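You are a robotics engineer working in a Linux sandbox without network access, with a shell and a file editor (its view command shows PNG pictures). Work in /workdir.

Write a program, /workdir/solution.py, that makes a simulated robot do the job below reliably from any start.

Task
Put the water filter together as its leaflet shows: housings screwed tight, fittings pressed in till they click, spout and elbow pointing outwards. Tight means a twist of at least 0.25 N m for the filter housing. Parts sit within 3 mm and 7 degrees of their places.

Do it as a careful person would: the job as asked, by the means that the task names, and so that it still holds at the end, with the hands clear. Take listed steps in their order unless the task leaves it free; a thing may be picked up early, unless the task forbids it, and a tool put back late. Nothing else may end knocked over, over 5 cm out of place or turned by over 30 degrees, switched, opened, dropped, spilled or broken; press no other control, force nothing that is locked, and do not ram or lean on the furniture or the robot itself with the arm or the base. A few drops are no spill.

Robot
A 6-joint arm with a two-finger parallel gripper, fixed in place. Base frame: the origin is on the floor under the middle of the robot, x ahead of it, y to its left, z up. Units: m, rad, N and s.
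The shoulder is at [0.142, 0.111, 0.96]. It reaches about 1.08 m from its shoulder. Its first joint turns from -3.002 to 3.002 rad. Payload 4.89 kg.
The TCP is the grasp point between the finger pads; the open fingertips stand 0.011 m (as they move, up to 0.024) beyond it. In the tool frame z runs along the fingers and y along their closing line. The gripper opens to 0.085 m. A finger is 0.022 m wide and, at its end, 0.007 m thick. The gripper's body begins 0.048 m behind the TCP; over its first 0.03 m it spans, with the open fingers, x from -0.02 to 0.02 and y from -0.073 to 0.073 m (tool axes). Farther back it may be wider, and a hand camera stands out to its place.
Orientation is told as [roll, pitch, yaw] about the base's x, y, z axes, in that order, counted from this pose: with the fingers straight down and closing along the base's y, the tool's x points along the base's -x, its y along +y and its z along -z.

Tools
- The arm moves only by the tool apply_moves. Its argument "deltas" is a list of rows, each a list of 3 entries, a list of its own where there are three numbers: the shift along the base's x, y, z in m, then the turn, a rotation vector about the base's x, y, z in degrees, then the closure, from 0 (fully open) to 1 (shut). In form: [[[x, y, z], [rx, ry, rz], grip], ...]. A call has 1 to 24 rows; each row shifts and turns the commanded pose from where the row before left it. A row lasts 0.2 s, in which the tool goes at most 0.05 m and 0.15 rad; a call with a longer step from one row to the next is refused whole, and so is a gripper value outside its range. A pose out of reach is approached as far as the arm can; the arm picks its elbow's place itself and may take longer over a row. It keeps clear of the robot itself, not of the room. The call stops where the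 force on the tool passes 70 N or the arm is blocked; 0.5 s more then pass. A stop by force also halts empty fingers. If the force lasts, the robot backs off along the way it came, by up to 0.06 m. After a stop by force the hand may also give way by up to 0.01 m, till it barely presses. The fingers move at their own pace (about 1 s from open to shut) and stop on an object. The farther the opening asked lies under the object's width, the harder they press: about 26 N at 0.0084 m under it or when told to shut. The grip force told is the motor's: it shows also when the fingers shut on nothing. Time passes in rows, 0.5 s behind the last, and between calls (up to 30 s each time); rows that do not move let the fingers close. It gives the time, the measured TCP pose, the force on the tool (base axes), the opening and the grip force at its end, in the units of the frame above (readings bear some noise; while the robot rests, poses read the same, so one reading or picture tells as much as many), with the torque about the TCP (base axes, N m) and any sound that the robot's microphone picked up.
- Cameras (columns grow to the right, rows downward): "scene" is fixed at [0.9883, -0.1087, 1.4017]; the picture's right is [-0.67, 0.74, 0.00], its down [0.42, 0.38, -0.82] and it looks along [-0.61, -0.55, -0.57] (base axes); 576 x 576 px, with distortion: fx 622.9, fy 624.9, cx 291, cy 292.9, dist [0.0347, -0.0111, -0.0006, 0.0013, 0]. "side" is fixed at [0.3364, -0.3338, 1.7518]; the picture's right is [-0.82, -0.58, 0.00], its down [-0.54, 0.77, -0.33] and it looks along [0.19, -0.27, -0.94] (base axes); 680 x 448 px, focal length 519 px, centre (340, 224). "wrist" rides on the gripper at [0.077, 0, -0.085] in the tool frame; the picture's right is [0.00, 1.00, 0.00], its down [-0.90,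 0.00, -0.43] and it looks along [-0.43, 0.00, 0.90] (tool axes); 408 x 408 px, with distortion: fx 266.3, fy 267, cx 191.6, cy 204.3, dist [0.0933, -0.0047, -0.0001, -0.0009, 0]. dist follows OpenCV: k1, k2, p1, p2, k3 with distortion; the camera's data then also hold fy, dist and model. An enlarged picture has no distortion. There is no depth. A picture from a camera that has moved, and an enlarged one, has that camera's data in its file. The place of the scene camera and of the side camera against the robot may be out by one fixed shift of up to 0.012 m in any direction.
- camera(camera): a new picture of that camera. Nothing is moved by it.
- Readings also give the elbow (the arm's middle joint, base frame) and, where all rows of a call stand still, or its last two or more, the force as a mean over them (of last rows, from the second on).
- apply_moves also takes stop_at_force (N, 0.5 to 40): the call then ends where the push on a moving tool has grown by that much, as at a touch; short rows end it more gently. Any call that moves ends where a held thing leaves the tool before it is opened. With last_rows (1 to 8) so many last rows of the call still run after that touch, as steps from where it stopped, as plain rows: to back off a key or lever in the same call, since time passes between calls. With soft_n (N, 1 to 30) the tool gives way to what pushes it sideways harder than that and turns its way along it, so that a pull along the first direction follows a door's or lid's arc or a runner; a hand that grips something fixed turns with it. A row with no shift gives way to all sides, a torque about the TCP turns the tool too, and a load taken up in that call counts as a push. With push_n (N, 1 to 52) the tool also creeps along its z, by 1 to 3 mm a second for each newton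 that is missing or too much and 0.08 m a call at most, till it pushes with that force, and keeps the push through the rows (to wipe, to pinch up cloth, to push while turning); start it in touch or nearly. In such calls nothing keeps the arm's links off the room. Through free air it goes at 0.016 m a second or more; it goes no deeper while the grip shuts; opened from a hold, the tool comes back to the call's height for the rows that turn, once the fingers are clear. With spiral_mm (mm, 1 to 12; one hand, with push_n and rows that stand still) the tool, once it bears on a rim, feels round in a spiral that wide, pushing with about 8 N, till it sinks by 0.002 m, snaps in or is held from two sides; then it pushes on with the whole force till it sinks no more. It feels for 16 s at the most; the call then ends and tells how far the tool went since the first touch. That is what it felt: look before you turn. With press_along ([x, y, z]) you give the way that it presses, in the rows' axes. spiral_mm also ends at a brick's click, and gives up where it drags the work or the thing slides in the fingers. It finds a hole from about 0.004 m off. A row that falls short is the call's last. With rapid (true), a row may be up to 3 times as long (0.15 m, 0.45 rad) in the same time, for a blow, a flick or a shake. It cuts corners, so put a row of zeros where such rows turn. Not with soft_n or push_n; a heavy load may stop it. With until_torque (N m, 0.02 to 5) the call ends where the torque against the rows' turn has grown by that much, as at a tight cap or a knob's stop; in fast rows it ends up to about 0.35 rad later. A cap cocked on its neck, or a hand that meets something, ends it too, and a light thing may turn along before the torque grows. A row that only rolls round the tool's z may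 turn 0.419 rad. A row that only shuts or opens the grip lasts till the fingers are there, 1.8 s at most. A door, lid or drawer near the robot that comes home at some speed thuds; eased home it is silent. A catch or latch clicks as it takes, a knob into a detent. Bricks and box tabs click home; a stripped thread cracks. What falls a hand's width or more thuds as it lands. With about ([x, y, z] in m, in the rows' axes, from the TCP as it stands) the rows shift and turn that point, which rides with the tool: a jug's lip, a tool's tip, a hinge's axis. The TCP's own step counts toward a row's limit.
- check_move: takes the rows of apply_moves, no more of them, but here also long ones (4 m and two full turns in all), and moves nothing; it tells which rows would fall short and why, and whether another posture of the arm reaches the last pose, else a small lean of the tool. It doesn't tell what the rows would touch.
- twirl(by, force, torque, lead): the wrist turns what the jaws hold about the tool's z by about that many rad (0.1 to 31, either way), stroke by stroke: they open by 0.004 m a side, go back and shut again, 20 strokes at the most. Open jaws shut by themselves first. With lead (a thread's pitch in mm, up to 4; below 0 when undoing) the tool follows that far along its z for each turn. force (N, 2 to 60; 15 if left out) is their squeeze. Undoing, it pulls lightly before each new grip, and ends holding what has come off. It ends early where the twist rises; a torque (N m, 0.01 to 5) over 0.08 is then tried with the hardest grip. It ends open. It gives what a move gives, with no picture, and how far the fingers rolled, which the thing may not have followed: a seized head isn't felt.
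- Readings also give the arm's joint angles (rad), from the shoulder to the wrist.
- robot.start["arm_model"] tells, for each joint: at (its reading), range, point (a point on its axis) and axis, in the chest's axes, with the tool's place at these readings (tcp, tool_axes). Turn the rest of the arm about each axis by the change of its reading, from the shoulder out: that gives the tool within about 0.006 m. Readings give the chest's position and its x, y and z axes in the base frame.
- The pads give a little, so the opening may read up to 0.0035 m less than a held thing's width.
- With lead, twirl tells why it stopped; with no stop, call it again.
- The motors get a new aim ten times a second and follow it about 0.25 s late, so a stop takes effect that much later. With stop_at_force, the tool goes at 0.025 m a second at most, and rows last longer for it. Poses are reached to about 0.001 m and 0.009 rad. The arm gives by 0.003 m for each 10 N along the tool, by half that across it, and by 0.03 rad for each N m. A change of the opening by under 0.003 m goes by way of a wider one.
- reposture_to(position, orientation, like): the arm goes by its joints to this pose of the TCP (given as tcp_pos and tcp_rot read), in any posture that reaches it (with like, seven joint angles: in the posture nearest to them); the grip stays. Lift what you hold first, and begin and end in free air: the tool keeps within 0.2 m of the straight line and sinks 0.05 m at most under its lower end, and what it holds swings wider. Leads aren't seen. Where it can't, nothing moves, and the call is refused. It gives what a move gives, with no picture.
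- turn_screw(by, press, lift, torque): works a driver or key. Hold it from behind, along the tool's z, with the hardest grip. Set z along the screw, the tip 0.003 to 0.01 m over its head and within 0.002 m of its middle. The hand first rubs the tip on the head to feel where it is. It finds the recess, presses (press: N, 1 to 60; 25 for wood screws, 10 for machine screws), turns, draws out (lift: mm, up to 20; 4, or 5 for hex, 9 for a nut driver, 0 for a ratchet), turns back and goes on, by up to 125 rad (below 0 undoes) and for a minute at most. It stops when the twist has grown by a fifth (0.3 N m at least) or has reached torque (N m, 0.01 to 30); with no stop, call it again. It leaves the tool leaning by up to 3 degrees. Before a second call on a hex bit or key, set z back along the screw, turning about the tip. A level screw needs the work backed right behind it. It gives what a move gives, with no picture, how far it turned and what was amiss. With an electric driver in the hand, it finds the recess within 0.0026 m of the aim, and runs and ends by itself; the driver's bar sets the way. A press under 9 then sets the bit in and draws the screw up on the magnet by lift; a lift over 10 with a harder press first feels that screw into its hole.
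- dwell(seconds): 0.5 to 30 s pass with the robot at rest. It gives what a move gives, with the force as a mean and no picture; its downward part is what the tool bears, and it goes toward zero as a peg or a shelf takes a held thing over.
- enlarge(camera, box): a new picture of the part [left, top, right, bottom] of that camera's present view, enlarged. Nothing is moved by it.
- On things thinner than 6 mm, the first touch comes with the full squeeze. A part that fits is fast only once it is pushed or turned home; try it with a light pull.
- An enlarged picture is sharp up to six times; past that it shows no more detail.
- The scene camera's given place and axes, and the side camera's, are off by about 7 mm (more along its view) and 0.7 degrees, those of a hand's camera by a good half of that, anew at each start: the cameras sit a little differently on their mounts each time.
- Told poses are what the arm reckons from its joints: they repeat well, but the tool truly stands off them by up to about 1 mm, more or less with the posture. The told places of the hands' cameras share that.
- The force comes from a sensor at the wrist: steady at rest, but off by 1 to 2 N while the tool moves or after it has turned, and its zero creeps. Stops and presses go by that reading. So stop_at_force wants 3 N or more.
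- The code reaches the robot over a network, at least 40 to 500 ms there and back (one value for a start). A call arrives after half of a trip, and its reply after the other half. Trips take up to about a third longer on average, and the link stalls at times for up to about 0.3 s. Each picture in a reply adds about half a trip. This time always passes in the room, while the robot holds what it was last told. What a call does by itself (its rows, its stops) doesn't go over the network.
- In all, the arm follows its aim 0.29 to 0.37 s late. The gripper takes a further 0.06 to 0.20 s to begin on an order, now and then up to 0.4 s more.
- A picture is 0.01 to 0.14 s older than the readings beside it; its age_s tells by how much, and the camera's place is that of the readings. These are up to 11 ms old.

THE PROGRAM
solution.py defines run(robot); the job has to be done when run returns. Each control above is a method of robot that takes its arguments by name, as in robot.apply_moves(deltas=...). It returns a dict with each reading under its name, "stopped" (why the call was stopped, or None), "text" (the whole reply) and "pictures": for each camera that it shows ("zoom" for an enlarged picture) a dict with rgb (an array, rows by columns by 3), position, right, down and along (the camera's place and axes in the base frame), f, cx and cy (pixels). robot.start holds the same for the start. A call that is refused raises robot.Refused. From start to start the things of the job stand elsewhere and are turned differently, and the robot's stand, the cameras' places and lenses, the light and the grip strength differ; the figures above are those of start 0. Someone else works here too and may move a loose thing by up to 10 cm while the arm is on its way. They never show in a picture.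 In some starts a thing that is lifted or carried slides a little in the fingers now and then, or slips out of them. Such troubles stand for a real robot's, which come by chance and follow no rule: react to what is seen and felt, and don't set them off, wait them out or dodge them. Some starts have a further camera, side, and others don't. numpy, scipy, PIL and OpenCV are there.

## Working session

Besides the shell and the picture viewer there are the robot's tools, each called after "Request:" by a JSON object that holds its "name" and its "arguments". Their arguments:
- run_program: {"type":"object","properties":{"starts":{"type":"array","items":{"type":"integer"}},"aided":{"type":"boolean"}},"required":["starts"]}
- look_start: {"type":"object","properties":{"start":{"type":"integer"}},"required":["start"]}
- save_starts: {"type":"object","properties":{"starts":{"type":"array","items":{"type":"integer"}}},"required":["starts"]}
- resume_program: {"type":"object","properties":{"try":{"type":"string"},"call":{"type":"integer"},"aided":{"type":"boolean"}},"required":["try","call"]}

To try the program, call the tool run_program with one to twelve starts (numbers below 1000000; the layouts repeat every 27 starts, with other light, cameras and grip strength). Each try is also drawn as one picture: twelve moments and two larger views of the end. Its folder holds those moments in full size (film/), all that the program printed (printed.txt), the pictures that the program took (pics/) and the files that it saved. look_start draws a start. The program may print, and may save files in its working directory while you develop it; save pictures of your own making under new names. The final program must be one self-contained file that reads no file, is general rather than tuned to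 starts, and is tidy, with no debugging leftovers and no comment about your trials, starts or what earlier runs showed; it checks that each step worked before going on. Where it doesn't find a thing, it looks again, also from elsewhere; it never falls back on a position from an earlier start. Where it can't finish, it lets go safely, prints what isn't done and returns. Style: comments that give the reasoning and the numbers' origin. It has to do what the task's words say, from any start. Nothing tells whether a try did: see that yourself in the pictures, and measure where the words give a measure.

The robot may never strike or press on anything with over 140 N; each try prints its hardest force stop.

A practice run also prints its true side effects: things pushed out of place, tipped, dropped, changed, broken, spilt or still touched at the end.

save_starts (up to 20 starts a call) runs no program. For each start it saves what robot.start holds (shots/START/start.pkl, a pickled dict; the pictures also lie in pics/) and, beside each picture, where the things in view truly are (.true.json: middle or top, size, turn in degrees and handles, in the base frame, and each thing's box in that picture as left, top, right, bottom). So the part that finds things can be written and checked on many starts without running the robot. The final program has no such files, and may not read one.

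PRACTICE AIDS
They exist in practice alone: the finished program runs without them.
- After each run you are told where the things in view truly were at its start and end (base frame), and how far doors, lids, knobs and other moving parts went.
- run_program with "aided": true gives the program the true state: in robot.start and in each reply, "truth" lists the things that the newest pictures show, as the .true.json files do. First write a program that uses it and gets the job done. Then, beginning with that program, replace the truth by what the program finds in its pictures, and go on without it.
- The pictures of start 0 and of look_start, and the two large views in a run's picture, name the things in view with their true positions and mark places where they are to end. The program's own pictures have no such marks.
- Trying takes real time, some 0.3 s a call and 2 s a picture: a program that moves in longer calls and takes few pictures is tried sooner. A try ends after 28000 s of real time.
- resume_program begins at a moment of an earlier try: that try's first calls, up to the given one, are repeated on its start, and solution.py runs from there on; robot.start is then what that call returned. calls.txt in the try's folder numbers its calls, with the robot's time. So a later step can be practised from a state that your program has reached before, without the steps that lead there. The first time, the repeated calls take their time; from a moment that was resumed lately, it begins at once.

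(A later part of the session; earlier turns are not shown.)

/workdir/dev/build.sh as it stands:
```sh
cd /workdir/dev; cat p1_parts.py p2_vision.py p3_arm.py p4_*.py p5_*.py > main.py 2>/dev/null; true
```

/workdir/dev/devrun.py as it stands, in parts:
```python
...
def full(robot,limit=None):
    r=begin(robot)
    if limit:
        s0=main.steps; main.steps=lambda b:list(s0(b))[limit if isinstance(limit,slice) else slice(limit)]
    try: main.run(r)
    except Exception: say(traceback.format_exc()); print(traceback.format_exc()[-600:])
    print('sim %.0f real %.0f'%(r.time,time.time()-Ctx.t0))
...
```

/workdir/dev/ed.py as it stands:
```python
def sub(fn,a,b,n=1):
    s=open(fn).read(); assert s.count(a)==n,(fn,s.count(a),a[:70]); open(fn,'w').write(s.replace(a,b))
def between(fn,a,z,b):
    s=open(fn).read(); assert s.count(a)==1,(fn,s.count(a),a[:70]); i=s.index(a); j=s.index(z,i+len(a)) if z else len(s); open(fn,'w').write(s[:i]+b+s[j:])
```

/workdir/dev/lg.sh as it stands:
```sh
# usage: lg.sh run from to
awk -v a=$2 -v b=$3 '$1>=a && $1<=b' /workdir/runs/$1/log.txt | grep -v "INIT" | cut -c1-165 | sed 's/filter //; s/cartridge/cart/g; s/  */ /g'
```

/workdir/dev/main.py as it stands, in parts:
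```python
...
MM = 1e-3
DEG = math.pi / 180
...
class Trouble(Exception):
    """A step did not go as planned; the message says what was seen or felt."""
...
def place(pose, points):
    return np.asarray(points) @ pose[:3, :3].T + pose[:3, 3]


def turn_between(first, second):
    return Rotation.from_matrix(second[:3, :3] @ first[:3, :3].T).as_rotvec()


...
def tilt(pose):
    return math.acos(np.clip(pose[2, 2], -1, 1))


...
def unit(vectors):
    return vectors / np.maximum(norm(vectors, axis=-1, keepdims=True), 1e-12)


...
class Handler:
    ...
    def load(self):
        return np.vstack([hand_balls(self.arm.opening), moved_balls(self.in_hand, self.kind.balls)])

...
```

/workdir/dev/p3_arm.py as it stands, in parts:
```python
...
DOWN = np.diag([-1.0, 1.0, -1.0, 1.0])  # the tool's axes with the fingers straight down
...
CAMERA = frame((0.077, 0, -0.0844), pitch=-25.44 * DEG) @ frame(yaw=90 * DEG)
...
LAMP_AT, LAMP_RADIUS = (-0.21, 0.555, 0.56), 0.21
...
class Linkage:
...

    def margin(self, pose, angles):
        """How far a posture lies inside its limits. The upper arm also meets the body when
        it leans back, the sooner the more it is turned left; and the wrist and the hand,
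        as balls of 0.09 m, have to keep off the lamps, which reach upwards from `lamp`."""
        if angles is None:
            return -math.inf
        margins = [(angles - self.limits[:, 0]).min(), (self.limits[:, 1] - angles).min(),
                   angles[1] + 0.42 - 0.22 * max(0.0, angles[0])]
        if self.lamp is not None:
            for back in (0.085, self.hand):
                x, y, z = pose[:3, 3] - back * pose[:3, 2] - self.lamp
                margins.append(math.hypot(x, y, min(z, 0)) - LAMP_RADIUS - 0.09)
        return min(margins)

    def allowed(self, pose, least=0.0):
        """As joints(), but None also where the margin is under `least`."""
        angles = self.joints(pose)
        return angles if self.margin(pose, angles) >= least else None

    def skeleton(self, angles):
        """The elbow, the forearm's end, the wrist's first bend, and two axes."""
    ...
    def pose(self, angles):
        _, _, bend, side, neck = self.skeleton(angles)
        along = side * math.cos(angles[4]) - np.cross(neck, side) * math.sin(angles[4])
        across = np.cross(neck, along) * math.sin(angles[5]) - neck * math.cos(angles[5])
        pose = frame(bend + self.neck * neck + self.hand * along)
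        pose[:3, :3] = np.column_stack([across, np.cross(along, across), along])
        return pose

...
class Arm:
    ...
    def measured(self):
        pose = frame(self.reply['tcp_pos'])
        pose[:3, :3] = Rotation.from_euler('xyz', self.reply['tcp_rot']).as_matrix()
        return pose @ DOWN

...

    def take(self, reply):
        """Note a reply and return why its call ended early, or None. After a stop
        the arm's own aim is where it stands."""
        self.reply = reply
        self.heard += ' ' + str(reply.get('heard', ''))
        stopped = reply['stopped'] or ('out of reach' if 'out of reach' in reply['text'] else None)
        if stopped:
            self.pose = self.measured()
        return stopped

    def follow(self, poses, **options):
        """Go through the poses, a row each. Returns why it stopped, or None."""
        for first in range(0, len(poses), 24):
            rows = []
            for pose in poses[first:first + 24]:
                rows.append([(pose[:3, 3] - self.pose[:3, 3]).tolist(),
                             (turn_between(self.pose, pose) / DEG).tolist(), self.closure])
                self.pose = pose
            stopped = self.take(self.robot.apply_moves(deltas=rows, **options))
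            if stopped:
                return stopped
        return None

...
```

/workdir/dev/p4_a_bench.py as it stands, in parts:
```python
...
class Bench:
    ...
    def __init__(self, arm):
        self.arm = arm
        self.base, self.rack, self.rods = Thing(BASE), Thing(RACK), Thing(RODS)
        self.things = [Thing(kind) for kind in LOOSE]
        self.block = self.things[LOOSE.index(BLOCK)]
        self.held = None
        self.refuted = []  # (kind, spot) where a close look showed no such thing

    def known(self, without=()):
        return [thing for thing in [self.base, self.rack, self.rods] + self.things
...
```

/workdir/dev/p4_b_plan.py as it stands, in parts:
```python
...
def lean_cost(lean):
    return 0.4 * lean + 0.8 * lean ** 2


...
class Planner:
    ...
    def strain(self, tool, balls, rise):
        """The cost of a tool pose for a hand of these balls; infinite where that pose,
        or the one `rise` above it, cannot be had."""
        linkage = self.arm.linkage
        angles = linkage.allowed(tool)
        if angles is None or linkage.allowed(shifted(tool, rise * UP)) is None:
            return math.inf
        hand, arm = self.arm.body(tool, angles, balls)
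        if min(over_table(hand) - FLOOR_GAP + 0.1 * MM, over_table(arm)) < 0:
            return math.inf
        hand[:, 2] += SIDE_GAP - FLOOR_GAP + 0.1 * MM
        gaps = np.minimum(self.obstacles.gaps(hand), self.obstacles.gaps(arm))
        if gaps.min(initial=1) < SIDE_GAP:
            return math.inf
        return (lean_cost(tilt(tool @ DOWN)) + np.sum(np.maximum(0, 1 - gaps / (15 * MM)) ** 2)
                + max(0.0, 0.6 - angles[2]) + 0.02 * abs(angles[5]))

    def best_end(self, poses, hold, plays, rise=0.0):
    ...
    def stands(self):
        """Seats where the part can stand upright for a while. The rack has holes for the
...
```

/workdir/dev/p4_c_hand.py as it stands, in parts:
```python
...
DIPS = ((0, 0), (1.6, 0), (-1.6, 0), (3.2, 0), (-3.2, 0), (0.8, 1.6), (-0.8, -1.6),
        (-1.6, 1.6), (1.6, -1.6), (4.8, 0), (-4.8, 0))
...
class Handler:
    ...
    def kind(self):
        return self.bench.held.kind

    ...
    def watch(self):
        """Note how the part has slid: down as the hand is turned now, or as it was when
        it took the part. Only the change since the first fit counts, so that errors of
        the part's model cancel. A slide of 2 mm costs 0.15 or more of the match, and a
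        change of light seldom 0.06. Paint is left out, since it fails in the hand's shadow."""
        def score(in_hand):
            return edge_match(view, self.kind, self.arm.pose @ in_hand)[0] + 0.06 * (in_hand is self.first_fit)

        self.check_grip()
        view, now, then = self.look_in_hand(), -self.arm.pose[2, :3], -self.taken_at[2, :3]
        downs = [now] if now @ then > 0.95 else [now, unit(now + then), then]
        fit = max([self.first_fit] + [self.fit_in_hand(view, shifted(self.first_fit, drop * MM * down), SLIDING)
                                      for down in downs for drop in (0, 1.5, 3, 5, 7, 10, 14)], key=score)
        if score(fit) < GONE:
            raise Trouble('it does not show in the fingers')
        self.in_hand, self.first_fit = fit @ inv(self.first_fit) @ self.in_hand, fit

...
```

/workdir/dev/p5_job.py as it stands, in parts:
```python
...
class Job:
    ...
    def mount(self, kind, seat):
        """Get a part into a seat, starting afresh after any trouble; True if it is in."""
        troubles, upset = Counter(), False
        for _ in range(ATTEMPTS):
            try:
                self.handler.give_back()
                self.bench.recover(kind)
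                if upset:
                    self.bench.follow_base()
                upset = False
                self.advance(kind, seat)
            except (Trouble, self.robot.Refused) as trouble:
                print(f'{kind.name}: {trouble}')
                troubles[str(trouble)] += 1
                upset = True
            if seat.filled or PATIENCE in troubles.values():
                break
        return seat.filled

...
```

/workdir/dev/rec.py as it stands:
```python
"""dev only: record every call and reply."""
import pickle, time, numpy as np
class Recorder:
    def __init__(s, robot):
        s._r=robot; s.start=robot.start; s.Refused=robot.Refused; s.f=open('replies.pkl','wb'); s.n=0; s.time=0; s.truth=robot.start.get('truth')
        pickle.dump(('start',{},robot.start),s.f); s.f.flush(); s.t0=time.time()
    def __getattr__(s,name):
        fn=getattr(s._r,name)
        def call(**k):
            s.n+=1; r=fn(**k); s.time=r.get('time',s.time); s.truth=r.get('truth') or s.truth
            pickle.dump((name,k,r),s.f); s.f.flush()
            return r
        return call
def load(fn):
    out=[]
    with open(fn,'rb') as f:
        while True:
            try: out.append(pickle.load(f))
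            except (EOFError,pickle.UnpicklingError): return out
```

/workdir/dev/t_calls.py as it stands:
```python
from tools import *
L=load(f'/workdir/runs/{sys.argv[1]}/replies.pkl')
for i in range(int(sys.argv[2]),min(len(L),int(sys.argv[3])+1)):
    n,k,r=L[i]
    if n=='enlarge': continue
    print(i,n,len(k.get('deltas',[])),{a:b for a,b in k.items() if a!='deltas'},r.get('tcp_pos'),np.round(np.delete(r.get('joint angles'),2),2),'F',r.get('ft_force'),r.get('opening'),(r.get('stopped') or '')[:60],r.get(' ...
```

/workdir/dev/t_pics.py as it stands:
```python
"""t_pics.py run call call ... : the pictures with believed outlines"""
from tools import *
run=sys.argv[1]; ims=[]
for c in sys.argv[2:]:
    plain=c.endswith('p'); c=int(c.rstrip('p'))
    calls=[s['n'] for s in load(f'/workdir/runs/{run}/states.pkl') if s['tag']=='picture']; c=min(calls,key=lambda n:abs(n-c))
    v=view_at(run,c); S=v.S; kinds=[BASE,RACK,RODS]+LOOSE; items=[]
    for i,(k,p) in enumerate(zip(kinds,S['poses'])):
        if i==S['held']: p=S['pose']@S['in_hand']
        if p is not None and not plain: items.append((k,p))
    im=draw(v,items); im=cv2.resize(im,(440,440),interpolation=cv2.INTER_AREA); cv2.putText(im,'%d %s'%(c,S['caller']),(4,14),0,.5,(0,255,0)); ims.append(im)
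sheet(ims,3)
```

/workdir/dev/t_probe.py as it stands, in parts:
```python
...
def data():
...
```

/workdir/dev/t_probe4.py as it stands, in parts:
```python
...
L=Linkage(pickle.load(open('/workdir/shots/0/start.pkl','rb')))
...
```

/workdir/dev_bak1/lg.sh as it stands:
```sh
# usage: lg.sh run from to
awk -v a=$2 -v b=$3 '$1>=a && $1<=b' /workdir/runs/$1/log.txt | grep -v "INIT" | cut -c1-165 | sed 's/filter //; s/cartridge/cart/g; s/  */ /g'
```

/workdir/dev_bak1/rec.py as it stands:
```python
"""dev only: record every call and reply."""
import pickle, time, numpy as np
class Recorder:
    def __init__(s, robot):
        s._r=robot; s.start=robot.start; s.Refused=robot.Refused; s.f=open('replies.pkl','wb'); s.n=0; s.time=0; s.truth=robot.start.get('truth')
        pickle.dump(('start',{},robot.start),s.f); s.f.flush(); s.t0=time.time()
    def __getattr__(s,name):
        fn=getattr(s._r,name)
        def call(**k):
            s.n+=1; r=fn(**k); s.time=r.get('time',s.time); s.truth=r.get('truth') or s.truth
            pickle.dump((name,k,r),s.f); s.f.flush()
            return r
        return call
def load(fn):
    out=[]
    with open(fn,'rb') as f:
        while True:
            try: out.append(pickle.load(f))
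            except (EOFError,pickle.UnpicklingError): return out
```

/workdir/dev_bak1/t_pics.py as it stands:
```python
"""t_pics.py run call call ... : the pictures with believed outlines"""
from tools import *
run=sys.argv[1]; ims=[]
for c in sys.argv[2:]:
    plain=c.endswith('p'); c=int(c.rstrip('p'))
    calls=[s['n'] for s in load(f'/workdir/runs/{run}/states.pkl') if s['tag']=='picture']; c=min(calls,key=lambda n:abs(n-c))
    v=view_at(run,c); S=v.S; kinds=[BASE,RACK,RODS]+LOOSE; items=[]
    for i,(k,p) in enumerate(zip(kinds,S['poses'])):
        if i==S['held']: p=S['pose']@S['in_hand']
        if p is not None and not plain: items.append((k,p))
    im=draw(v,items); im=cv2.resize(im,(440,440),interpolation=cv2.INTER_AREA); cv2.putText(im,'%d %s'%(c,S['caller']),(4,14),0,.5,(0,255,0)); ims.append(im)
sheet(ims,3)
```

```bash
cd /workdir/dev; cat ed.py; cat > x.py <<'E'
from ed import *
between('p3_arm.py','    def margin(self','    def allowed(self','''    def margin(self, pose, angles):
        """How far a posture lies inside its limits. check_move also has the arm meet the
        body where the upper arm leans back (the sooner the more it is turned left), where
        the forearm ends low and near, and where the tool is drawn far in. The wrist and
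        the hand, as balls of 0.09 m, keep off the lamps, which reach upwards from `lamp`."""
        if angles is None:
            return -math.inf
        pan, lift, elbow = angles[:3]
        out = self.upper * math.sin(lift) + self.fore * math.sin(lift + elbow)
        up = self.upper * math.cos(lift) + self.fore * math.cos(lift + elbow)
        margins = [(angles - self.limits[:, 0]).min(), (self.limits[:, 1] - angles).min(),
                   lift + 0.42 - 0.22 * max(0.0, pan), math.hypot(out, up + 0.2) - 0.325,
                   norm((pose[:3, 3] - self.shoulder)[:2]) - 0.27]
        if self.lamp is not None:
            for back in (0.085, self.hand):
                x, y, z = pose[:3, 3] - back * pose[:3, 2] - self.lamp
                margins.append(math.hypot(x, y, min(z, 0)) - LAMP_RADIUS - 0.09)
        return min(margins)

''')
between('p3_arm.py','    def take(self, reply)','    def follow(self','''    def take(self, reply):
        """Note a reply and return why its call was stopped, or None. After a stop the
        arm's own aim is where it stands."""
        self.reply = reply
        self.heard += ' ' + str(reply.get('heard', ''))
        fell_short = 'out of reach' in reply['text']
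        if reply['stopped'] or fell_short:
            self.pose = self.measured()
        if fell_short and not reply['stopped']:
            raise Trouble('the arm does not reach there')
        return reply['stopped']

''')
sub('p4_a_bench.py',"""        self.refuted = []  # (kind, spot) where a close look showed no such thing
""","""        self.refuted = []  # (kind, spot) where a close look showed no such thing
        self.mishaps = []  # the tool's poses at the troubles with the present part
""")
sub('p4_b_plan.py',"""        return (lean_cost(tilt(tool @ DOWN)) + np.sum(np.maximum(0, 1 - gaps / (15 * MM)) ** 2)
                + max(0.0, 0.6 - angles[2]) + 0.02 * abs(angles[5]))
""","""        # A new try should differ from one that went wrong.
        repeats = sum(norm((tool - other)[:2, 3]) < 40 * MM and norm(turn_between(tool, other)) < 20 * DEG
                      for other in self.bench.mishaps)
        return (lean_cost(tilt(tool @ DOWN)) + np.sum(np.maximum(0, 1 - gaps / (15 * MM)) ** 2)
                + max(0.0, 0.6 - angles[2]) + 0.02 * abs(angles[5]) + 0.8 * repeats)
""")
sub('p5_job.py',"""        troubles, upset = Counter(), False
""","""        troubles, upset, self.bench.mishaps = Counter(), False, []
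""")
sub('p5_job.py',"""                troubles[str(trouble)] += 1
""","""                troubles[str(trouble)] += 1
                self.bench.mishaps.append(self.arm.pose)
""")
sub('p4_c_hand.py',"""        downs = [now] if now @ then > 0.95 else [now, unit(now + then), then]
""","""        sight = unit(place(self.in_hand, self.kind.centre) - CAMERA[:3, 3])
        # A slide along the line of sight does not show, so it is left to the DIPS.
        downs = [now] + [down for down in (unit(now + then), then) if down @ now < 0.97 and down @ sight < 0.9]
""")
E
python3 x.py; sh build.sh; cat > x.py <<'E'
from t_probe4 import *
import t_probe
g2,b2=t_probe.data(); b2=np.array([b[0] for b in b2 if b[2]>8])
al=lambda q:L.margin(L.pose(q),q)>=0
print([q for q in list(bad)+list(b2) if al(q)], al(np.array([-1.127, 0.838, 2.379, 4.264, 1.506, -0.042])))
E
python3 x.py; cat t_plan.py; export OMP_NUM_THREADS=1; (python3 t_plan.py 0 1 2 3 5 6 > /tmp/p1.txt 2>&1 & python3 t_plan.py 8 9 10 11 14 15 > /tmp/p2.txt 2>&1; wait); cut -c1-200 /tmp/p1.txt /tmp/p2.txt
```

```text
def sub(fn,a,b,n=1):
    s=open(fn).read(); assert s.count(a)==n,(fn,s.count(a),a[:70]); open(fn,'w').write(s.replace(a,b))
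def between(fn,a,z,b):
    s=open(fn).read(); assert s.count(a)==1,(fn,s.count(a),a[:70]); i=s.index(a); j=s.index(z,i+len(a)) if z else len(s); open(fn,'w').write(s[:i]+b+s[j:])
Counter({'ok': 1551, "the arm would meet the robot's body": 81, 'joint 4 at its end (1 is at the shoulder)': 5})
[] False
"""kinematic dry run of the planner on stored scenes"""
from t_search import *
import os; DEBUG=os.environ.get('D')
def bench_of(n):
    class R: start=pickle.load(open(f'/workdir/shots/{n}/start.pkl','rb'))
    b=Bench(Arm(R())); b.surveyed=True
    for t,p in zip([b.base,b.rack,b.rods]+b.things,pickle.load(open(f'/workdir/dev/scene{n}.pkl','rb'))): t.pose=p
    b.arm.linkage.lamp=place(b.rack.pose,LAMP_AT)
    return b
if __name__=='__main__':
  for n in map(int,sys.argv[1:]):
    b=bench_of(n); out=[]; t00=time.time()
    for kind,seat in steps(b):
        c=[t for t in b.loose() if t.kind is kind]
        if not c: out.append('none:'+kind.name); continue
        t=c[0]; s=kind.name.split()[-1][:4]+':'
        if b.on_top(t,t.pose): s+='UNDER '
        for k in range(4):
            t0=time.time(); P=Planner(b,t); m=P.towards(seat)
            if DEBUG and (m is None or DEBUG in kind.name): import t_why; print(s,' pick',t_why.why(P,t,likenesses(kind,t.pose),62*DEG,.03),'\n put',t_why.why(P,t,seat.poses(kind),93*DEG,seat.stations[0]))
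            if m is None: s+='FAIL'; t.pose=seat.pose; break
            p=m.target.pose
            s+='%.1f(%d,%d%s)'%(m.cost,tilt(m.source.pose@m.hold.tool@DOWN)/DEG+.5,tilt(p@m.hold.tool@DOWN)/DEG+.5,('t' if m.source.play<.005 else '')+('p' if m.hold.family[0]>=len(kind.grips) else ''))
            if time.time()-t0>4: s+='[%ds]'%(time.time()-t0)
            t.pose=p
            if kind.is_round and tilt(p)>1.8: t.pose=frame((*t.centre[:2],TABLE),heading(p[:3,2]))@kind.rests[1]
            if m.seat is seat: break
            s+='>' if m.seat.depth else '_>'
        if kind is HOUSING and not Planner(b,t).transfer(None,only=lambda h:h.family[2:]==(0,0)): s+='NOVERT'
        t.mounted=True; out+=[s] if len(s)>15 or 'FAIL' in s else []
    print(n,'%ds'%(time.time()-t00),' '.join(out),flush=True)
0 19s bung:2.1(30,38)_>5.2(13,75) spou:1.4(26,25)>0.1(0,0) elbo:0.7(15,15)_>2.5(30,60)>2.1(22,22)
1 13s spou:1.4(26,25)>0.0(0,0) elbo:1.7(0,0p)_>2.6(30,60)>1.4(15,15)
2 11s spou:2.1(37,36)>1.4(38,38) elbo:2.5(30,60)>1.9(30,30)
3 13s none:spout elbo:1.9(0,0p)_>2.5(30,60)>1.9(30,30)
5 15s seal:UNDER 3.9(38,38) bung:2.1(30,38)_>3.5(13,75) elbo:2.6(15,15p)[4s]_>2.6(30,60)>1.5(15,15)
6 11s bung:2.2(52,16)_>2.5(17,45) elbo:2.5(30,60)>1.5(15,15)
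8 14s elbo:1.3(0,0)_>2.5(30,60)>1.5(15,15)
9 10s elbo:FAIL
10 11s seal:UNDER 1.7(0,0) bung:2.2(15,53)_>2.2(24,38) none:housing spou:2.1(37,36)>1.4(38,38) elbo:0.3(0,0)_>2.5(30,60)>1.4(15,15)
11 14s seal:FAIL valv:FAIL spou:1.5(26,25)>0.9(30,30) elbo:0.6(0,0)_>2.5(30,60)>1.4(15,15)
14 11s elbo:1.5(0,0p)_>2.5(30,60)>1.4(15,15)
15 15s bung:2.0(45,23)_>2.5(9,53) spou:2.1(37,36)>1.4(38,38) elbo:2.5(15,15)[4s]_>2.5(30,60)>1.4(15,15)
```

```bash
cd /workdir; cat > solution.py <<'E'
import sys; sys.path.insert(0,'/workdir/dev')
import devrun
def run(robot):
    devrun.full(robot)
E
```

```text
(no output)
```

Request:
{"name": "run_program", "arguments": {"starts": [3,5,9,11], "aided": true}}

```text
start 3: the program ran to its end; ended at 1385 s after 866 calls; force stops 0; side effects: none; picture: runs/021_start3/film.png
truly, at the start (base frame, m): filter base middle [0.441, -0.571, 0.771], turned 1.0 degrees; housing seal middle [0.508, -0.767, 0.743], turned 73.0 degrees; sediment cartridge middle [0.713, -0.677, 0.789], turned -43.0 degrees; cartridge bung middle [0.54, -0.704, 0.749], turned -6.0 degrees; housing seal middle [0.423, -0.745, 0.743], turned 178.0 degrees; carbon cartridge middle [0.665, -0.575, 0.789], turned -129.0 degrees; cartridge bung middle [0.492, -0.7, 0.749], turned -58.0 degrees; housing seal middle [0.637, -0.67, 0.743], turned 86.0 degrees; mineral cartridge middle [0.669, -0.476, 0.789], turned 130.0 degrees; cartridge bung middle [0.427, -0.73, 0.749], turned -12.0 degrees; filter housing middle [0.24, -0.515, 0.809], turned -180.0 degrees; filter housing middle [0.237, -0.611, 0.809], turned 7.0 degrees; filter housing middle [0.261, -0.769, 0.809], turned 150.0 degrees; inlet elbow middle [0.586, -0.392, 0.749], turned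 37.0 degrees; pressure meter middle [0.7, -0.398, 0.76], turned 54.0 degrees; flush stopper middle [0.178, -0.627, 0.756], turned 95.0 degrees
truly, at the end (base frame, m): filter base middle [0.441, -0.571, 0.771], turned 1.0 degrees; housing seal middle [0.352, -0.547, 0.771], turned 61.0 degrees; sediment cartridge middle [0.352, -0.546, 0.837], turned -56.0 degrees; cartridge bung middle [0.352, -0.546, 0.886], turned -39.0 degrees; housing seal middle [0.44, -0.544, 0.771], turned -150.0 degrees; carbon cartridge middle [0.44, -0.545, 0.837], turned -144.0 degrees; cartridge bung middle [0.44, -0.544, 0.886], turned -60.0 degrees; housing seal middle [0.528, -0.543, 0.771], turned 164.0 degrees; mineral cartridge middle [0.529, -0.543, 0.837], turned 116.0 degrees; cartridge bung middle [0.424, -0.742, 0.751], turned -15.0 degrees; filter housing middle [0.24, -0.515, 0.809], turned -180.0 degrees; filter housing middle [0.237, -0.611, 0.809], turned 7.0 degrees; filter housing middle [0.261, -0.769, 0.809], turned 150.0 degrees; inlet elbow middle [0.586, -0.392, 0.749], turned 37.0 degrees; pressure meter middle [0.7, -0.398, 0.76], turned 54.0 degrees; flush stopper middle [0.178, -0.627, 0.756], turned 95.0 degrees
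bung: the bung is not where it was
bung: it is nowhere to be seen
bung: it is nowhere to be seen
bung: it is nowhere to be seen
Not done: bung, housing, housing, housing, pressure meter, flush stopper, valve, spout, inlet elbow
sim 1385 real 1017

start 5: the program ran to its end; ended at 1652 s after 701 calls; force stops 0; side effects: none; picture: runs/021_start5/film.png
truly, at the start (base frame, m): filter base middle [0.559, 0.439, 0.771], turned 88.0 degrees; housing seal middle [0.714, 0.549, 0.743], turned 115.0 degrees; sediment cartridge middle [0.612, 0.621, 0.789], turned 122.0 degrees; cartridge bung middle [0.634, 0.682, 0.749], turned 73.0 degrees; housing seal middle [0.706, 0.434, 0.743], turned -106.0 degrees; carbon cartridge middle [0.482, 0.612, 0.789], turned -177.0 degrees; cartridge bung middle [0.719, 0.434, 0.749], turned -98.0 degrees; housing seal middle [0.697, 0.35, 0.743], turned -165.0 degrees; mineral cartridge middle [0.511, 0.738, 0.789], turned -102.0 degrees; cartridge bung middle [0.452, 0.458, 0.749], turned 8.0 degrees; filter housing middle [0.515, 0.245, 0.809], turned -112.0 degrees; filter housing middle [0.612, 0.223, 0.809], turned 156.0 degrees; filter housing middle [0.728, 0.233, 0.809], turned -173.0 degrees; inlet elbow middle [0.451, 0.389, 0.749], turned 148.0 degrees; pressure meter middle [0.398, 0.199, 0.76], turned 118.0 degrees; flush stopper middle [0.444, 0.289, 0.756], turned -118.0 degrees
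truly, at the end (base frame, m): filter base middle [0.557, 0.439, 0.771], turned 87.0 degrees; housing seal middle [0.535, 0.528, 0.771], turned 82.0 degrees; sediment cartridge middle [0.526, 0.352, 0.837], turned 33.0 degrees; cartridge bung middle [0.531, 0.44, 0.886], turned 41.0 degrees; housing seal middle [0.53, 0.44, 0.771], turned -94.0 degrees; carbon cartridge middle [0.531, 0.44, 0.837], turned 167.0 degrees; cartridge bung middle [0.535, 0.528, 0.886], turned 53.0 degrees; housing seal middle [0.526, 0.352, 0.771], turned -168.0 degrees; mineral cartridge middle [0.535, 0.528, 0.837], turned -107.0 degrees; cartridge bung middle [0.526, 0.352, 0.886], turned 5.0 degrees; filter housing middle [0.526, 0.352, 0.844], turned -116.0 degrees; filter housing middle [0.535, 0.528, 0.844], turned 169.0 degrees; filter housing middle [0.53, 0.44, 0.844], turned -160.0 degrees; inlet elbow middle [0.591, 0.318, 0.79], turned 88.0 degrees; pressure meter middle [0.594, 0.382, 0.789], turned -34.0 degrees; flush stopper middle [0.597, 0.436, 0.785], turned 54.0 degrees
bung: found no way to take it
inlet elbow: something nearby has moved
The filter is assembled.
sim 1652 real 1251

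start 9: the program ran to its end; ended at 1549 s after 672 calls; force stops 0; side effects: none; picture: runs/021_start9/film.png
truly, at the start (base frame, m): filter base middle [0.5, -0.343, 0.771], turned -135.0 degrees; housing seal middle [0.633, -0.382, 0.743], turned -15.0 degrees; sediment cartridge middle [0.557, -0.071, 0.789], turned 25.0 degrees; cartridge bung middle [0.742, -0.229, 0.749], turned 86.0 degrees; housing seal middle [0.574, -0.442, 0.743], turned -143.0 degrees; carbon cartridge middle [0.661, -0.14, 0.789], turned -106.0 degrees; cartridge bung middle [0.728, -0.169, 0.749], turned 89.0 degrees; housing seal middle [0.544, -0.555, 0.743], turned -144.0 degrees; mineral cartridge middle [0.842, -0.276, 0.789], turned 51.0 degrees; cartridge bung middle [0.326, -0.228, 0.749], turned -54.0 degrees; filter housing middle [0.214, -0.418, 0.809], turned 107.0 degrees; filter housing middle [0.333, -0.454, 0.809], turned -56.0 degrees; filter housing middle [0.477, -0.613, 0.809], turned 140.0 degrees; inlet elbow middle [0.497, -0.175, 0.749], turned 4.0 degrees; pressure meter middle [0.321, -0.355, 0.76], turned -109.0 degrees; flush stopper middle [0.471, -0.237, 0.756], turned 12.0 degrees
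truly, at the end (base frame, m): filter base middle [0.5, -0.342, 0.771], turned -136.0 degrees; housing seal middle [0.518, -0.361, 0.771], turned -32.0 degrees; sediment cartridge middle [0.582, -0.301, 0.837], turned 9.0 degrees; cartridge bung middle [0.582, -0.301, 0.886], turned 72.0 degrees; housing seal middle [0.582, -0.3, 0.771], turned -114.0 degrees; carbon cartridge middle [0.518, -0.362, 0.837], turned -120.0 degrees; cartridge bung middle [0.519, -0.362, 0.886], turned -42.0 degrees; housing seal middle [0.455, -0.422, 0.771], turned -115.0 degrees; mineral cartridge middle [0.455, -0.423, 0.837], turned 12.0 degrees; cartridge bung middle [0.455, -0.423, 0.886], turned -62.0 degrees; filter housing middle [0.518, -0.361, 0.844], turned 124.0 degrees; filter housing middle [0.582, -0.3, 0.844], turned -35.0 degrees; filter housing middle [0.455, -0.422, 0.844], turned 118.0 degrees; inlet elbow middle [0.557, -0.231, 0.79], turned -136.0 degrees; pressure meter middle [0.512, -0.275, 0.789], turned 48.0 degrees; flush stopper middle [0.472, -0.313, 0.785], turned 21.0 degrees
seal: it does not go into its seat
inlet elbow: something nearby has moved
The filter is assembled.
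sim 1549 real 1193

start 11: the program ran to its end; ended at 1212 s after 567 calls; force stops 0; side effects: none; picture: runs/021_start11/film.png
truly, at the start (base frame, m): filter base middle [0.483, -0.62, 0.771], turned -176.0 degrees; housing seal middle [0.617, -0.78, 0.743], turned 100.0 degrees; sediment cartridge middle [0.803, -0.497, 0.789], turned -87.0 degrees; cartridge bung middle [0.698, -0.509, 0.749], turned 131.0 degrees; housing seal middle [0.511, -0.786, 0.743], turned -175.0 degrees; carbon cartridge middle [0.672, -0.656, 0.789], turned -60.0 degrees; cartridge bung middle [0.291, -0.399, 0.749], turned 132.0 degrees; housing seal middle [0.427, -0.785, 0.743], turned 0.0 degrees; mineral cartridge middle [0.75, -0.614, 0.789], turned 95.0 degrees; cartridge bung middle [0.581, -0.395, 0.749], turned 59.0 degrees; filter housing middle [0.264, -0.476, 0.809], turned 10.0 degrees; filter housing middle [0.283, -0.66, 0.809], turned 150.0 degrees; filter housing middle [0.321, -0.771, 0.809], turned -97.0 degrees; inlet elbow middle [0.368, -0.488, 0.749], turned -29.0 degrees; pressure meter middle [0.555, -0.472, 0.76], turned -176.0 degrees; flush stopper middle [0.264, -0.579, 0.756], turned -30.0 degrees
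truly, at the end (base frame, m): filter base middle [0.483, -0.62, 0.771], turned -176.0 degrees; housing seal middle [0.397, -0.652, 0.771], turned 86.0 degrees; sediment cartridge middle [0.573, -0.641, 0.837], turned -99.0 degrees; cartridge bung middle [0.574, -0.64, 0.886], turned 128.0 degrees; housing seal middle [0.484, -0.647, 0.771], turned -171.0 degrees; carbon cartridge middle [0.485, -0.647, 0.837], turned -41.0 degrees; cartridge bung middle [0.397, -0.653, 0.886], turned 119.0 degrees; housing seal middle [0.572, -0.641, 0.771], turned 13.0 degrees; mineral cartridge middle [0.397, -0.653, 0.837], turned 75.0 degrees; cartridge bung middle [0.485, -0.647, 0.886], turned 80.0 degrees; filter housing middle [0.485, -0.647, 0.844], turned 23.0 degrees; filter housing middle [0.397, -0.652, 0.844], turned 169.0 degrees; filter housing middle [0.573, -0.641, 0.844], turned -86.0 degrees; inlet elbow middle [0.368, -0.488, 0.749], turned -29.0 degrees; pressure meter middle [0.535, -0.576, 0.789], turned -17.0 degrees; flush stopper middle [0.48, -0.58, 0.785], turned -26.0 degrees
spout: it met nothing where its seat should be
spout: found no way to take it
spout: found no way to take it
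spout: found no way to take it
Not done: spout, inlet elbow
sim 1211 real 952
```

```bash
cd /workdir/dev; sh lg.sh 021_start3 0 150 | cut -c1-150; echo ...; sh lg.sh 021_start3 250 500 | head -50
```

```text
 46 68 study spout True best 0.69 moved[1.0 -3.5 -0.9]
 46 68 search; lost: []
 61 92 search; lost: []
 61 92 mount [-4.9 2.6 2.0]
 65 106 study seal True best 0.89 moved[0.4 0.1 0.0]err[0.9 -0.3 -0.2] tilt 0/0
 65 106 take seal cost 1.6 0,0,0,0 lean 0,0 play 0.006 -> ('base', '[-88.0 27.0 28.0]')
 73 117 hover [-0.2 0.3] open 53.9/54.5 settle [-0.3 -0.2 0.0] [-0.2 -0.4 -0.1] score 0.87 err[0.4 -0.2 -1.2] tilt 0/0
 76 124 watch best 0.73 slid [0.0 0.0 0.0] [0.0 -0.0 0.0] open 53.9 err[0.1 -0.6 -1.1] tilt 0/0
 77 124 sight [-0.1 -0.0]
 79 131 press 4 left [-0.8 0.4 0.3] F [0.2 0.0 0.1] []
 83 139 sight [0.1 0.1]
 83 139 inspect ok best 0.85 err[0.8 0.4 -0.2] tilt 0/0
 83 139 MOUNT seal True real 129
 88 152 study seal True best 0.89 moved[0.1 0.2 0.0]err[0.4 -0.2 -0.2] tilt 0/0
 88 152 take seal cost 1.6 0,0,0,0 lean 0,0 play 0.006 -> ('base', '[0.0 27.0 28.0]')
 97 168 hover [0.1 -0.0] open 54.9/54.5 settle [0.6 -0.6 0.0] [-0.7 0.1 0.0] score 0.87 err[0.1 -0.9 -1.2] tilt 1/0
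 100 174 watch best 0.77 slid [0.0 0.0 0.0] [0.0 0.0 0.0] open 54.9 err[0.8 -0.3 -1.1] tilt 0/1
 101 174 sight [0.1 -0.1]
 103 181 press 4 left [-0.4 1.0 -0.4] F [0.4 -0.4 0.9] []
 107 189 sight [-0.1 0.2]
 107 189 inspect ok best 0.84 err[0.8 -0.5 -0.2] tilt 0/0
 107 189 MOUNT seal True real 163
 111 198 study seal True best 0.87 moved[0.5 0.0 0.0]err[0.5 -0.4 -0.2] tilt 0/0
 111 198 take seal cost 1.7 0,0,0,0 lean 0,0 play 0.006 -> ('base', '[88.0 27.0 28.0]')
 119 211 hover [-0.2 0.2] open 54.2/54.5 settle [-0.4 -0.1 -0.0] [-0.1 0.2 0.4] score 0.88 err[0.9 -0.3 -1.3] tilt 0/0
 122 218 watch best 0.79 slid [0.0 0.0 0.0] [-0.0 -0.0 0.0] open 54.2 err[0.4 -0.1 -0.6] tilt 0/0
 123 218 sight [-0.2 -0.0]
 125 226 press 4 left [-0.7 0.1 -0.0] F [0.0 -0.5 0.6] []
 129 232 sight [0.2 0.1]
 129 232 inspect ok best 0.77 err[0.8 0.6 -0.2] tilt 0/0
 129 232 MOUNT seal True real 196
 133 241 study sediment cart True best 0.77 moved[0.4 0.6 -0.0]err[0.9 -0.1 -0.0] tilt 0/0
 133 241 take sediment cart cost 0.3 0,0,-15,0 lean 15,15 play 0.006 -> ('base', '[-88.0 27.0 47.8]')
 142 257 hover [-0.9 0.8] open 36.9/38.0 settle [0.4 -0.3 0.0] [-0.5 -0.5 0.3] score 0.67 err[0.4 0.4 0.0] tilt 1/0
 145 264 watch best 0.60 slid [-0.1 -0.3 -0.4] [-0.1 0.1 -0.8] open 36.3 err[0.1 0.5 -0.5] tilt 0/1
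 146 264 sight [0.2 -0.1]
 148 271 press 6 left [-0.7 0.6 -0.3] F [0.3 -0.2 0.4] []
...
 250 448 search; lost: ['bung']
 284 494 study bung False best 0.46 [423.6 -745.0 749.5]
 288 504 study bung False best 0.47 [426.1 -746.4 749.5]
 292 512 study bung False best 0.48 [423.7 -743.6 749.5]
 292 512 search; lost: ['bung']
 323 548 search; lost: ['bung']
 327 559 base best 0.69 [-0.3 -0.1] -0.0 err[0.2 -0.6 0.0] tilt 0/0
 331 568 study bung True best 0.96 moved[0.3 -0.0 -0.0]err[0.7 -0.4 0.5] tilt 0/0
 331 568 take bung cost 0.9 0,0,0,0 lean 0,0 play 0.006 -> ('sediment cart', '[0.0 0.0 89.0]')
 339 581 hover [-0.1 0.1] open 21.7/21.8 settle [-0.5 -0.2 -0.0] [0.2 -0.0 -0.2] score 0.93 err[-0.0 -0.5 -0.5] tilt 0/0
 342 586 watch best 0.78 slid [0.0 0.0 0.0] [0.0 0.0 0.0] open 21.7 err[-0.2 -0.4 0.4] tilt 0/0
 343 586 sight [-0.3 0.8]
 345 593 press 8 left [-0.8 0.0 -0.9] F [0.1 0.1 0.7] []
 349 598 sight [0.1 0.6]
 349 598 inspect ok best 0.92 err[0.6 -0.8 0.3] tilt 0/0
 349 598 MOUNT bung True real 463
 384 645 study bung False best 0.42 [420.9 -743.2 749.5]
 384 645 search; lost: ['bung']
 419 694 study bung False best 0.44 [423.4 -745.1 749.5]
 423 704 study bung False best 0.36 [426.0 -746.5 749.5]
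 423 704 search; lost: ['bung']
 455 743 search; lost: ['bung']
 459 754 study bung True best 0.96 moved[0.2 0.4 -0.0]err[0.6 -0.2 0.5] tilt 0/0
 459 754 take bung cost 0.9 0,0,0,0 lean 0,0 play 0.006 -> ('carbon cart', '[0.0 0.0 89.0]')
 467 766 hover [-0.1 0.3] open 21.7/21.8 settle [0.4 -0.1 0.0] [0.1 -0.0 -0.3] score 0.95 err[0.9 -0.1 -0.5] tilt 0/0
 470 771 watch best 0.79 slid [0.0 0.0 0.0] [0.0 0.0 0.0] open 21.7 err[0.4 0.2 -0.6] tilt 0/0
 471 771 sight [-0.3 0.2]
 473 777 press 8 left [-0.5 0.3 -1.4] F [0.1 -0.1 0.7] []
 477 783 sight [-0.1 0.1]
 477 783 inspect ok best 0.91 err[0.5 -0.6 0.3] tilt 0/0
 477 783 MOUNT bung True real 605
```

```bash
cd /workdir/dev; sh lg.sh 021_start3 195 250 | cut -c1-150; python3 - <<'E'
from tools import *
L=load('/workdir/runs/021_start3/replies.pkl'); last=None
for i,(n,k,r) in enumerate(L[:300]):
    for t in r.get('truth') or []:
        if t['name']=='cartridge bung' and norm(np.array(t['centre'][:2])-(.425,-.735))<.03:
            s=(np.round(t['centre'],4).tolist(),t['tilt'])
            if s!=last: print(i,n,s); last=s
E
python3 t_pics.py 021_start3 87 96 97 283p 284p 288p
```

```text
 198 367 sight [0.2 -2.1]
 200 372 sight [0.0 -0.3]
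 200 372 inspect ok best 0.80 err[-0.2 0.6 -0.2] tilt 0/0
 200 372 MOUNT mineral cart True real 293
 204 384 study bung False best 0.46 [427.5 -730.8 749.5]
 204 384 TROUBLE in advance the bung is not where it was
 218 404 study bung False best 0.46 [424.9 -744.6 749.5]
 218 404 search; lost: ['bung']
 250 448 search; lost: ['bung']
0 start ([0.427, -0.73, 0.749], 0)
98 apply_moves ([0.427, -0.73, 0.75], 11)
99 apply_moves ([0.424, -0.742, 0.751], 90)
```

View /workdir/m.png

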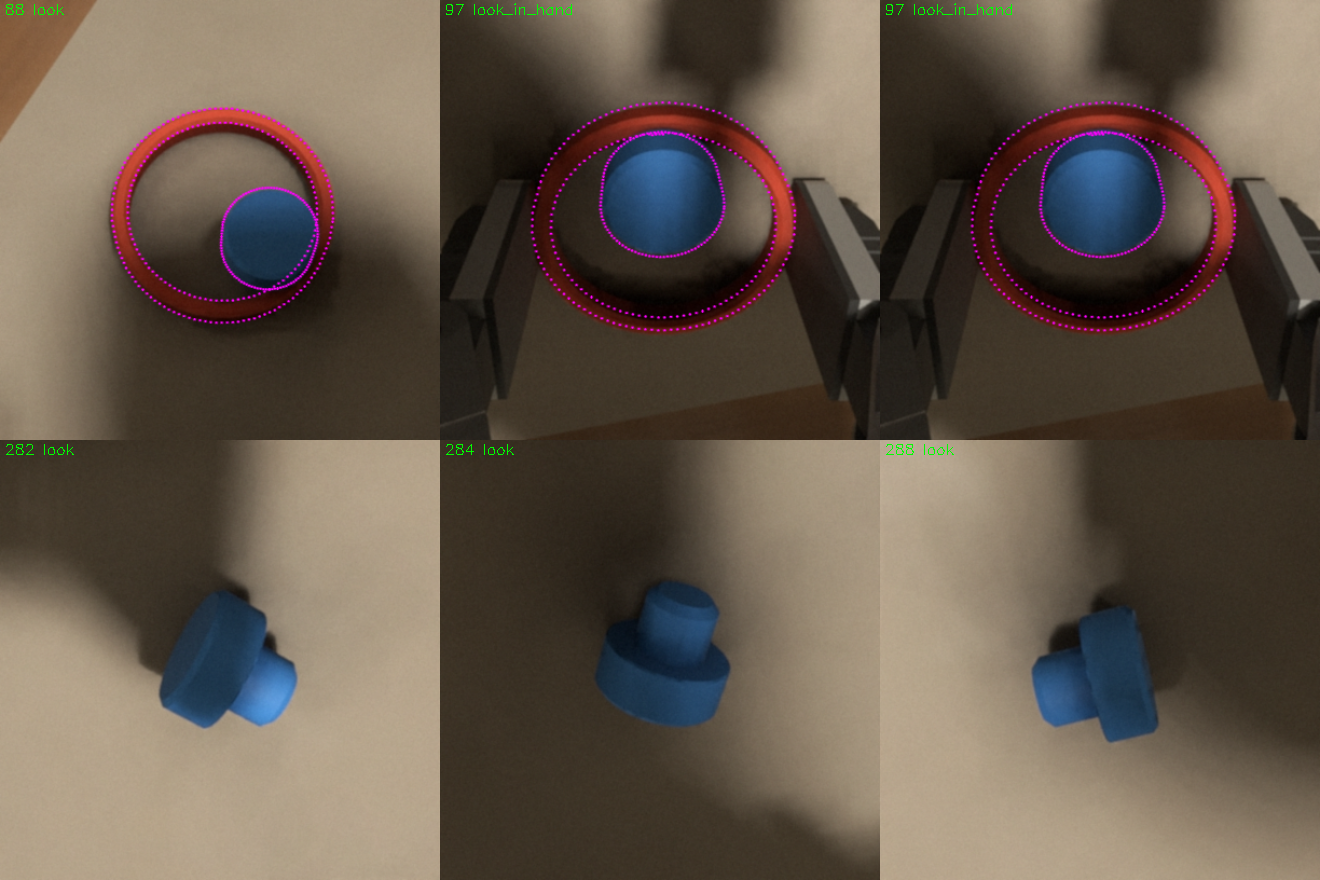

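```bash
cd /workdir/dev; grep -n "spout" /workdir/runs/021_start11/log.txt | head -3; sh lg.sh 021_start11 500 567 | cut -c1-150; echo; grep -B3 -A3 TROUBLE /workdir/runs/021_start5/log.txt | cut -c1-150; echo; grep -B3 -A2 TROUBLE /workdir/runs/021_start9/log.txt | cut -c1-150
```

```text
1:  47   77 study spout True best 0.83 moved[0.1 -1.5 -3.1]
12:  62   99 INIT spout block [716.3 -739.1 755.0]
13:  62   99 INIT spout [682.6 -751.7 845.7]
 506 1110 hover [-1.8 -0.8] open 12.1/12.0 settle [-0.3 1.1 -0.2] [-0.3 -0.3 -0.4] score 0.35 
 509 1117 watch best 0.64 slid [-1.2 -0.8 -1.3] [-0.1 1.4 1.3] open 12.1 
 510 1117 sight [0.0 0.0]
 512 1122 press 10 left [-0.4 -0.6 12.1] F [0.7 0.3 0.4] []
 514 1124 watch best 0.71 slid [-2.0 -0.4 -0.3] [-0.4 2.3 0.3] open 12.1 
 515 1124 sight [-0.1 0.2]
 517 1131 press 10 left [-0.6 -0.7 -4.5] F [1.0 -0.6 0.7] []
 518 1133 TROUBLE in press it met nothing where its seat should be
 531 1156 base best 0.85 [0.0 0.0] 0.0 err[0.4 0.3 0.0] tilt 0/0
 535 1164 study spout True best 0.65 moved[-9.3 25.0 -96.0]
 535 1164 TROUBLE in advance found no way to take it
 544 1176 base best 0.86 [0.0 0.0] 0.0 err[0.4 0.3 0.0] tilt 0/0
 548 1184 study spout True best 0.69 moved[1.2 1.1 0.1]
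 548 1184 TROUBLE in advance found no way to take it
 557 1196 base best 0.85 [0.0 0.0] 0.0 err[0.4 0.3 0.0] tilt 0/0
 561 1205 study spout True best 0.71 moved[-0.2 -0.0 0.0]
 561 1205 TROUBLE in advance found no way to take it
 561 1205 MOUNT spout False real 948

 293  602   inspect ok best 0.84 err[-0.8 1.7 0.3] tilt 0/0
 293  602 MOUNT bung True real 429
 298  614 study bung True best 0.94 moved[0.1 0.5 -2.8]err[1.3 2.7 -2.3] tilt 179/180
 298  614 TROUBLE in advance found no way to take it
 302  627   base best 0.72 [-0.1 -0.0] -0.0 err[0.0 1.7 -0.0] tilt 0/0
 306  635 study bung True best 0.94 moved[-1.1 -0.9 2.3]err[0.2 1.8 0.1] tilt 179/180
 306  635 take bung cost 2.3 0,0,150,4 lean 29,38 play 0.006 -> ('rack', '[101.2 310.0 16.9]')
--
 602 1429 study inlet elbow True best 0.71 moved[-0.6 -0.4 -0.0]err[0.8 2.0 0.4] tilt 90/90
 602 1429 take inlet elbow cost 2.6 26,0,-105,7 lean 15,15 play 0.006 -> ('rack', '[250.2 138.5 9.4]')
 605 1443 check lost ['inlet elbow']
 605 1443 TROUBLE in take something nearby has moved
 619 1467 study inlet elbow True best 0.63 moved[-0.0 0.9 -0.0]err[1.2 2.3 0.4] tilt 90/90
 619 1467 search; lost: []
 628 1480   base best 0.77 [0.0 0.0] 0.0 err[0.6 1.5 -0.0] tilt 0/0

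 150  261   watch best 0.83 slid [0.0 0.0 0.0] [0.0 0.0 0.0] open 54.3 err[0.5 -0.7 -1.2] tilt 0/2
 151  261   sight [0.0 0.1]
 153  266   press 4 left [0.5 0.2 19.7] F [-0.3 0.5 0.2] []
 154  268 TROUBLE in set_in it does not go into its seat
 162  286   base best 0.79 [-0.1 0.2] -0.0 err[-0.4 -0.9 0.0] tilt 0/0
 167  302 study seal True best 0.93 moved[-0.1 -0.2 -0.0]err[-0.0 -0.9 -0.2] tilt 0/0
--
 571 1335 study inlet elbow True best 0.87 moved[0.5 -0.7 -0.0]err[-0.3 -0.7 0.5] tilt 90/90
 571 1335 take inlet elbow cost 2.6 1,90,-60,0 lean 30,60 play 0.006 -> ('rack', '[104.0 0.0 6.8]')
 575 1346 check lost ['inlet elbow']
 575 1346 TROUBLE in take something nearby has moved
 590 1373 study inlet elbow True best 0.81 moved[-0.1 0.7 0.0]err[0.6 -0.8 0.5] tilt 90/90
 590 1373 search; lost: []
```

```bash
cd /workdir/dev; sh lg.sh 021_start11 490 506 | cut -c1-150; python3 t_calls.py 021_start11 503 520;  python3 t_pics.py 021_start11 506 509 510 514 515 535
```

```text
 492 1076 sight [0.2 0.3]
 492 1076 inspect ok best 0.83 
 492 1076 MOUNT valve True real 849
 497 1091 study spout True best 0.55 moved[-2.2 5.5 -3.2]
 497 1091 take spout cost 0.7 0,180,-22,0 lean 24,22 play 0.006 -> ('base', '[110.0 -40.0 29.0]')
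 506 1110 hover [-1.8 -0.8] open 12.1/12.0 settle [-0.3 1.1 -0.2] [-0.3 -0.3 -0.4] score 0.35 
503 apply_moves 24 {'stop_at_force': 5} [0.7052, -0.7318, 0.9294] [-0.98  1.14  0.5   2.05  1.59  0.13] F [-0.2, -0.1, 0.3] 0.0238  
504 apply_moves 13 {'stop_at_force': 5} [0.7051, -0.7317, 0.9069] [-0.98  1.15  0.53  2.1   1.59  0.13] F [-0.1, 0.4, -0.1] 0.0238  
505 apply_moves 1 {} [0.7055, -0.7316, 0.9071] [-0.98  1.15  0.53  2.1   1.59  0.13] F [0.2, 0.0, -0.2] 0.0121  
507 apply_moves 4 {} [0.704, -0.7312, 0.9266] [-0.98  1.14  0.51  2.07  1.59  0.13] F [-0.2, 0.0, -1.7] 0.0121  
508 apply_moves 22 {} [0.3682, -0.5867, 0.9548] [-1.43  0.4   1.63  2.06  1.2  -1.5 ] F [1.1, 3.9, 1.7] 0.0121  
511 apply_moves 5 {'stop_at_force': 6} [0.3687, -0.5873, 0.9433] [-1.44  0.41  1.66  2.11  1.17 -1.48] F [-0.8, -0.4, -0.8] 0.0121  
512 apply_moves 20 {'stop_at_force': 10} [0.3684, -0.5873, 0.937] [-1.44  0.42  1.67  2.13  1.17 -1.48] F [0.7, 0.3, 0.4] 0.0121 stopped in row 9: the force on the tool changed by as much a 
513 apply_moves 5 {} [0.3692, -0.5865, 0.9565] [-1.44  0.39  1.64  2.08  1.17 -1.48] F [0.4, -0.4, -1.0] 0.0121  
516 apply_moves 5 {'stop_at_force': 6} [0.3689, -0.5865, 0.9446] [-1.45  0.41  1.67  2.11  1.13 -1.49] F [-0.2, 0.3, 0.0] 0.0121  
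517 apply_moves 20 {'stop_at_force': 10} [0.3693, -0.5874, 0.922] [-1.45  0.44  1.68  2.15  1.13 -1.48] F [1.0, -0.6, 0.7] 0.0121 stopped in row 20: the force on the tool changed by as much  
518 apply_moves 6 {'stop_at_force': 18} [0.3694, -0.5876, 0.9219] [-1.45  0.44  1.68  2.15  1.13 -1.48] F [-1.2, 1.4, 13.8] 0.0121  
519 apply_moves 22 {} [0.7076, -0.7318, 0.9449] [-0.98  1.1   0.56  2.14  1.59  0.1 ] F [-1.6, -3.6, -3.7] 0.0121  
520 apply_moves 21 {'stop_at_force': 5} [0.7075, -0.7313, 0.9228] [-0.98  1.11  0.61  2.2   1.59  0.1 ] F [-0.5, 0.1, 1.3] 0.0121 stopped in row 15: the force on the tool changed by as much  
```

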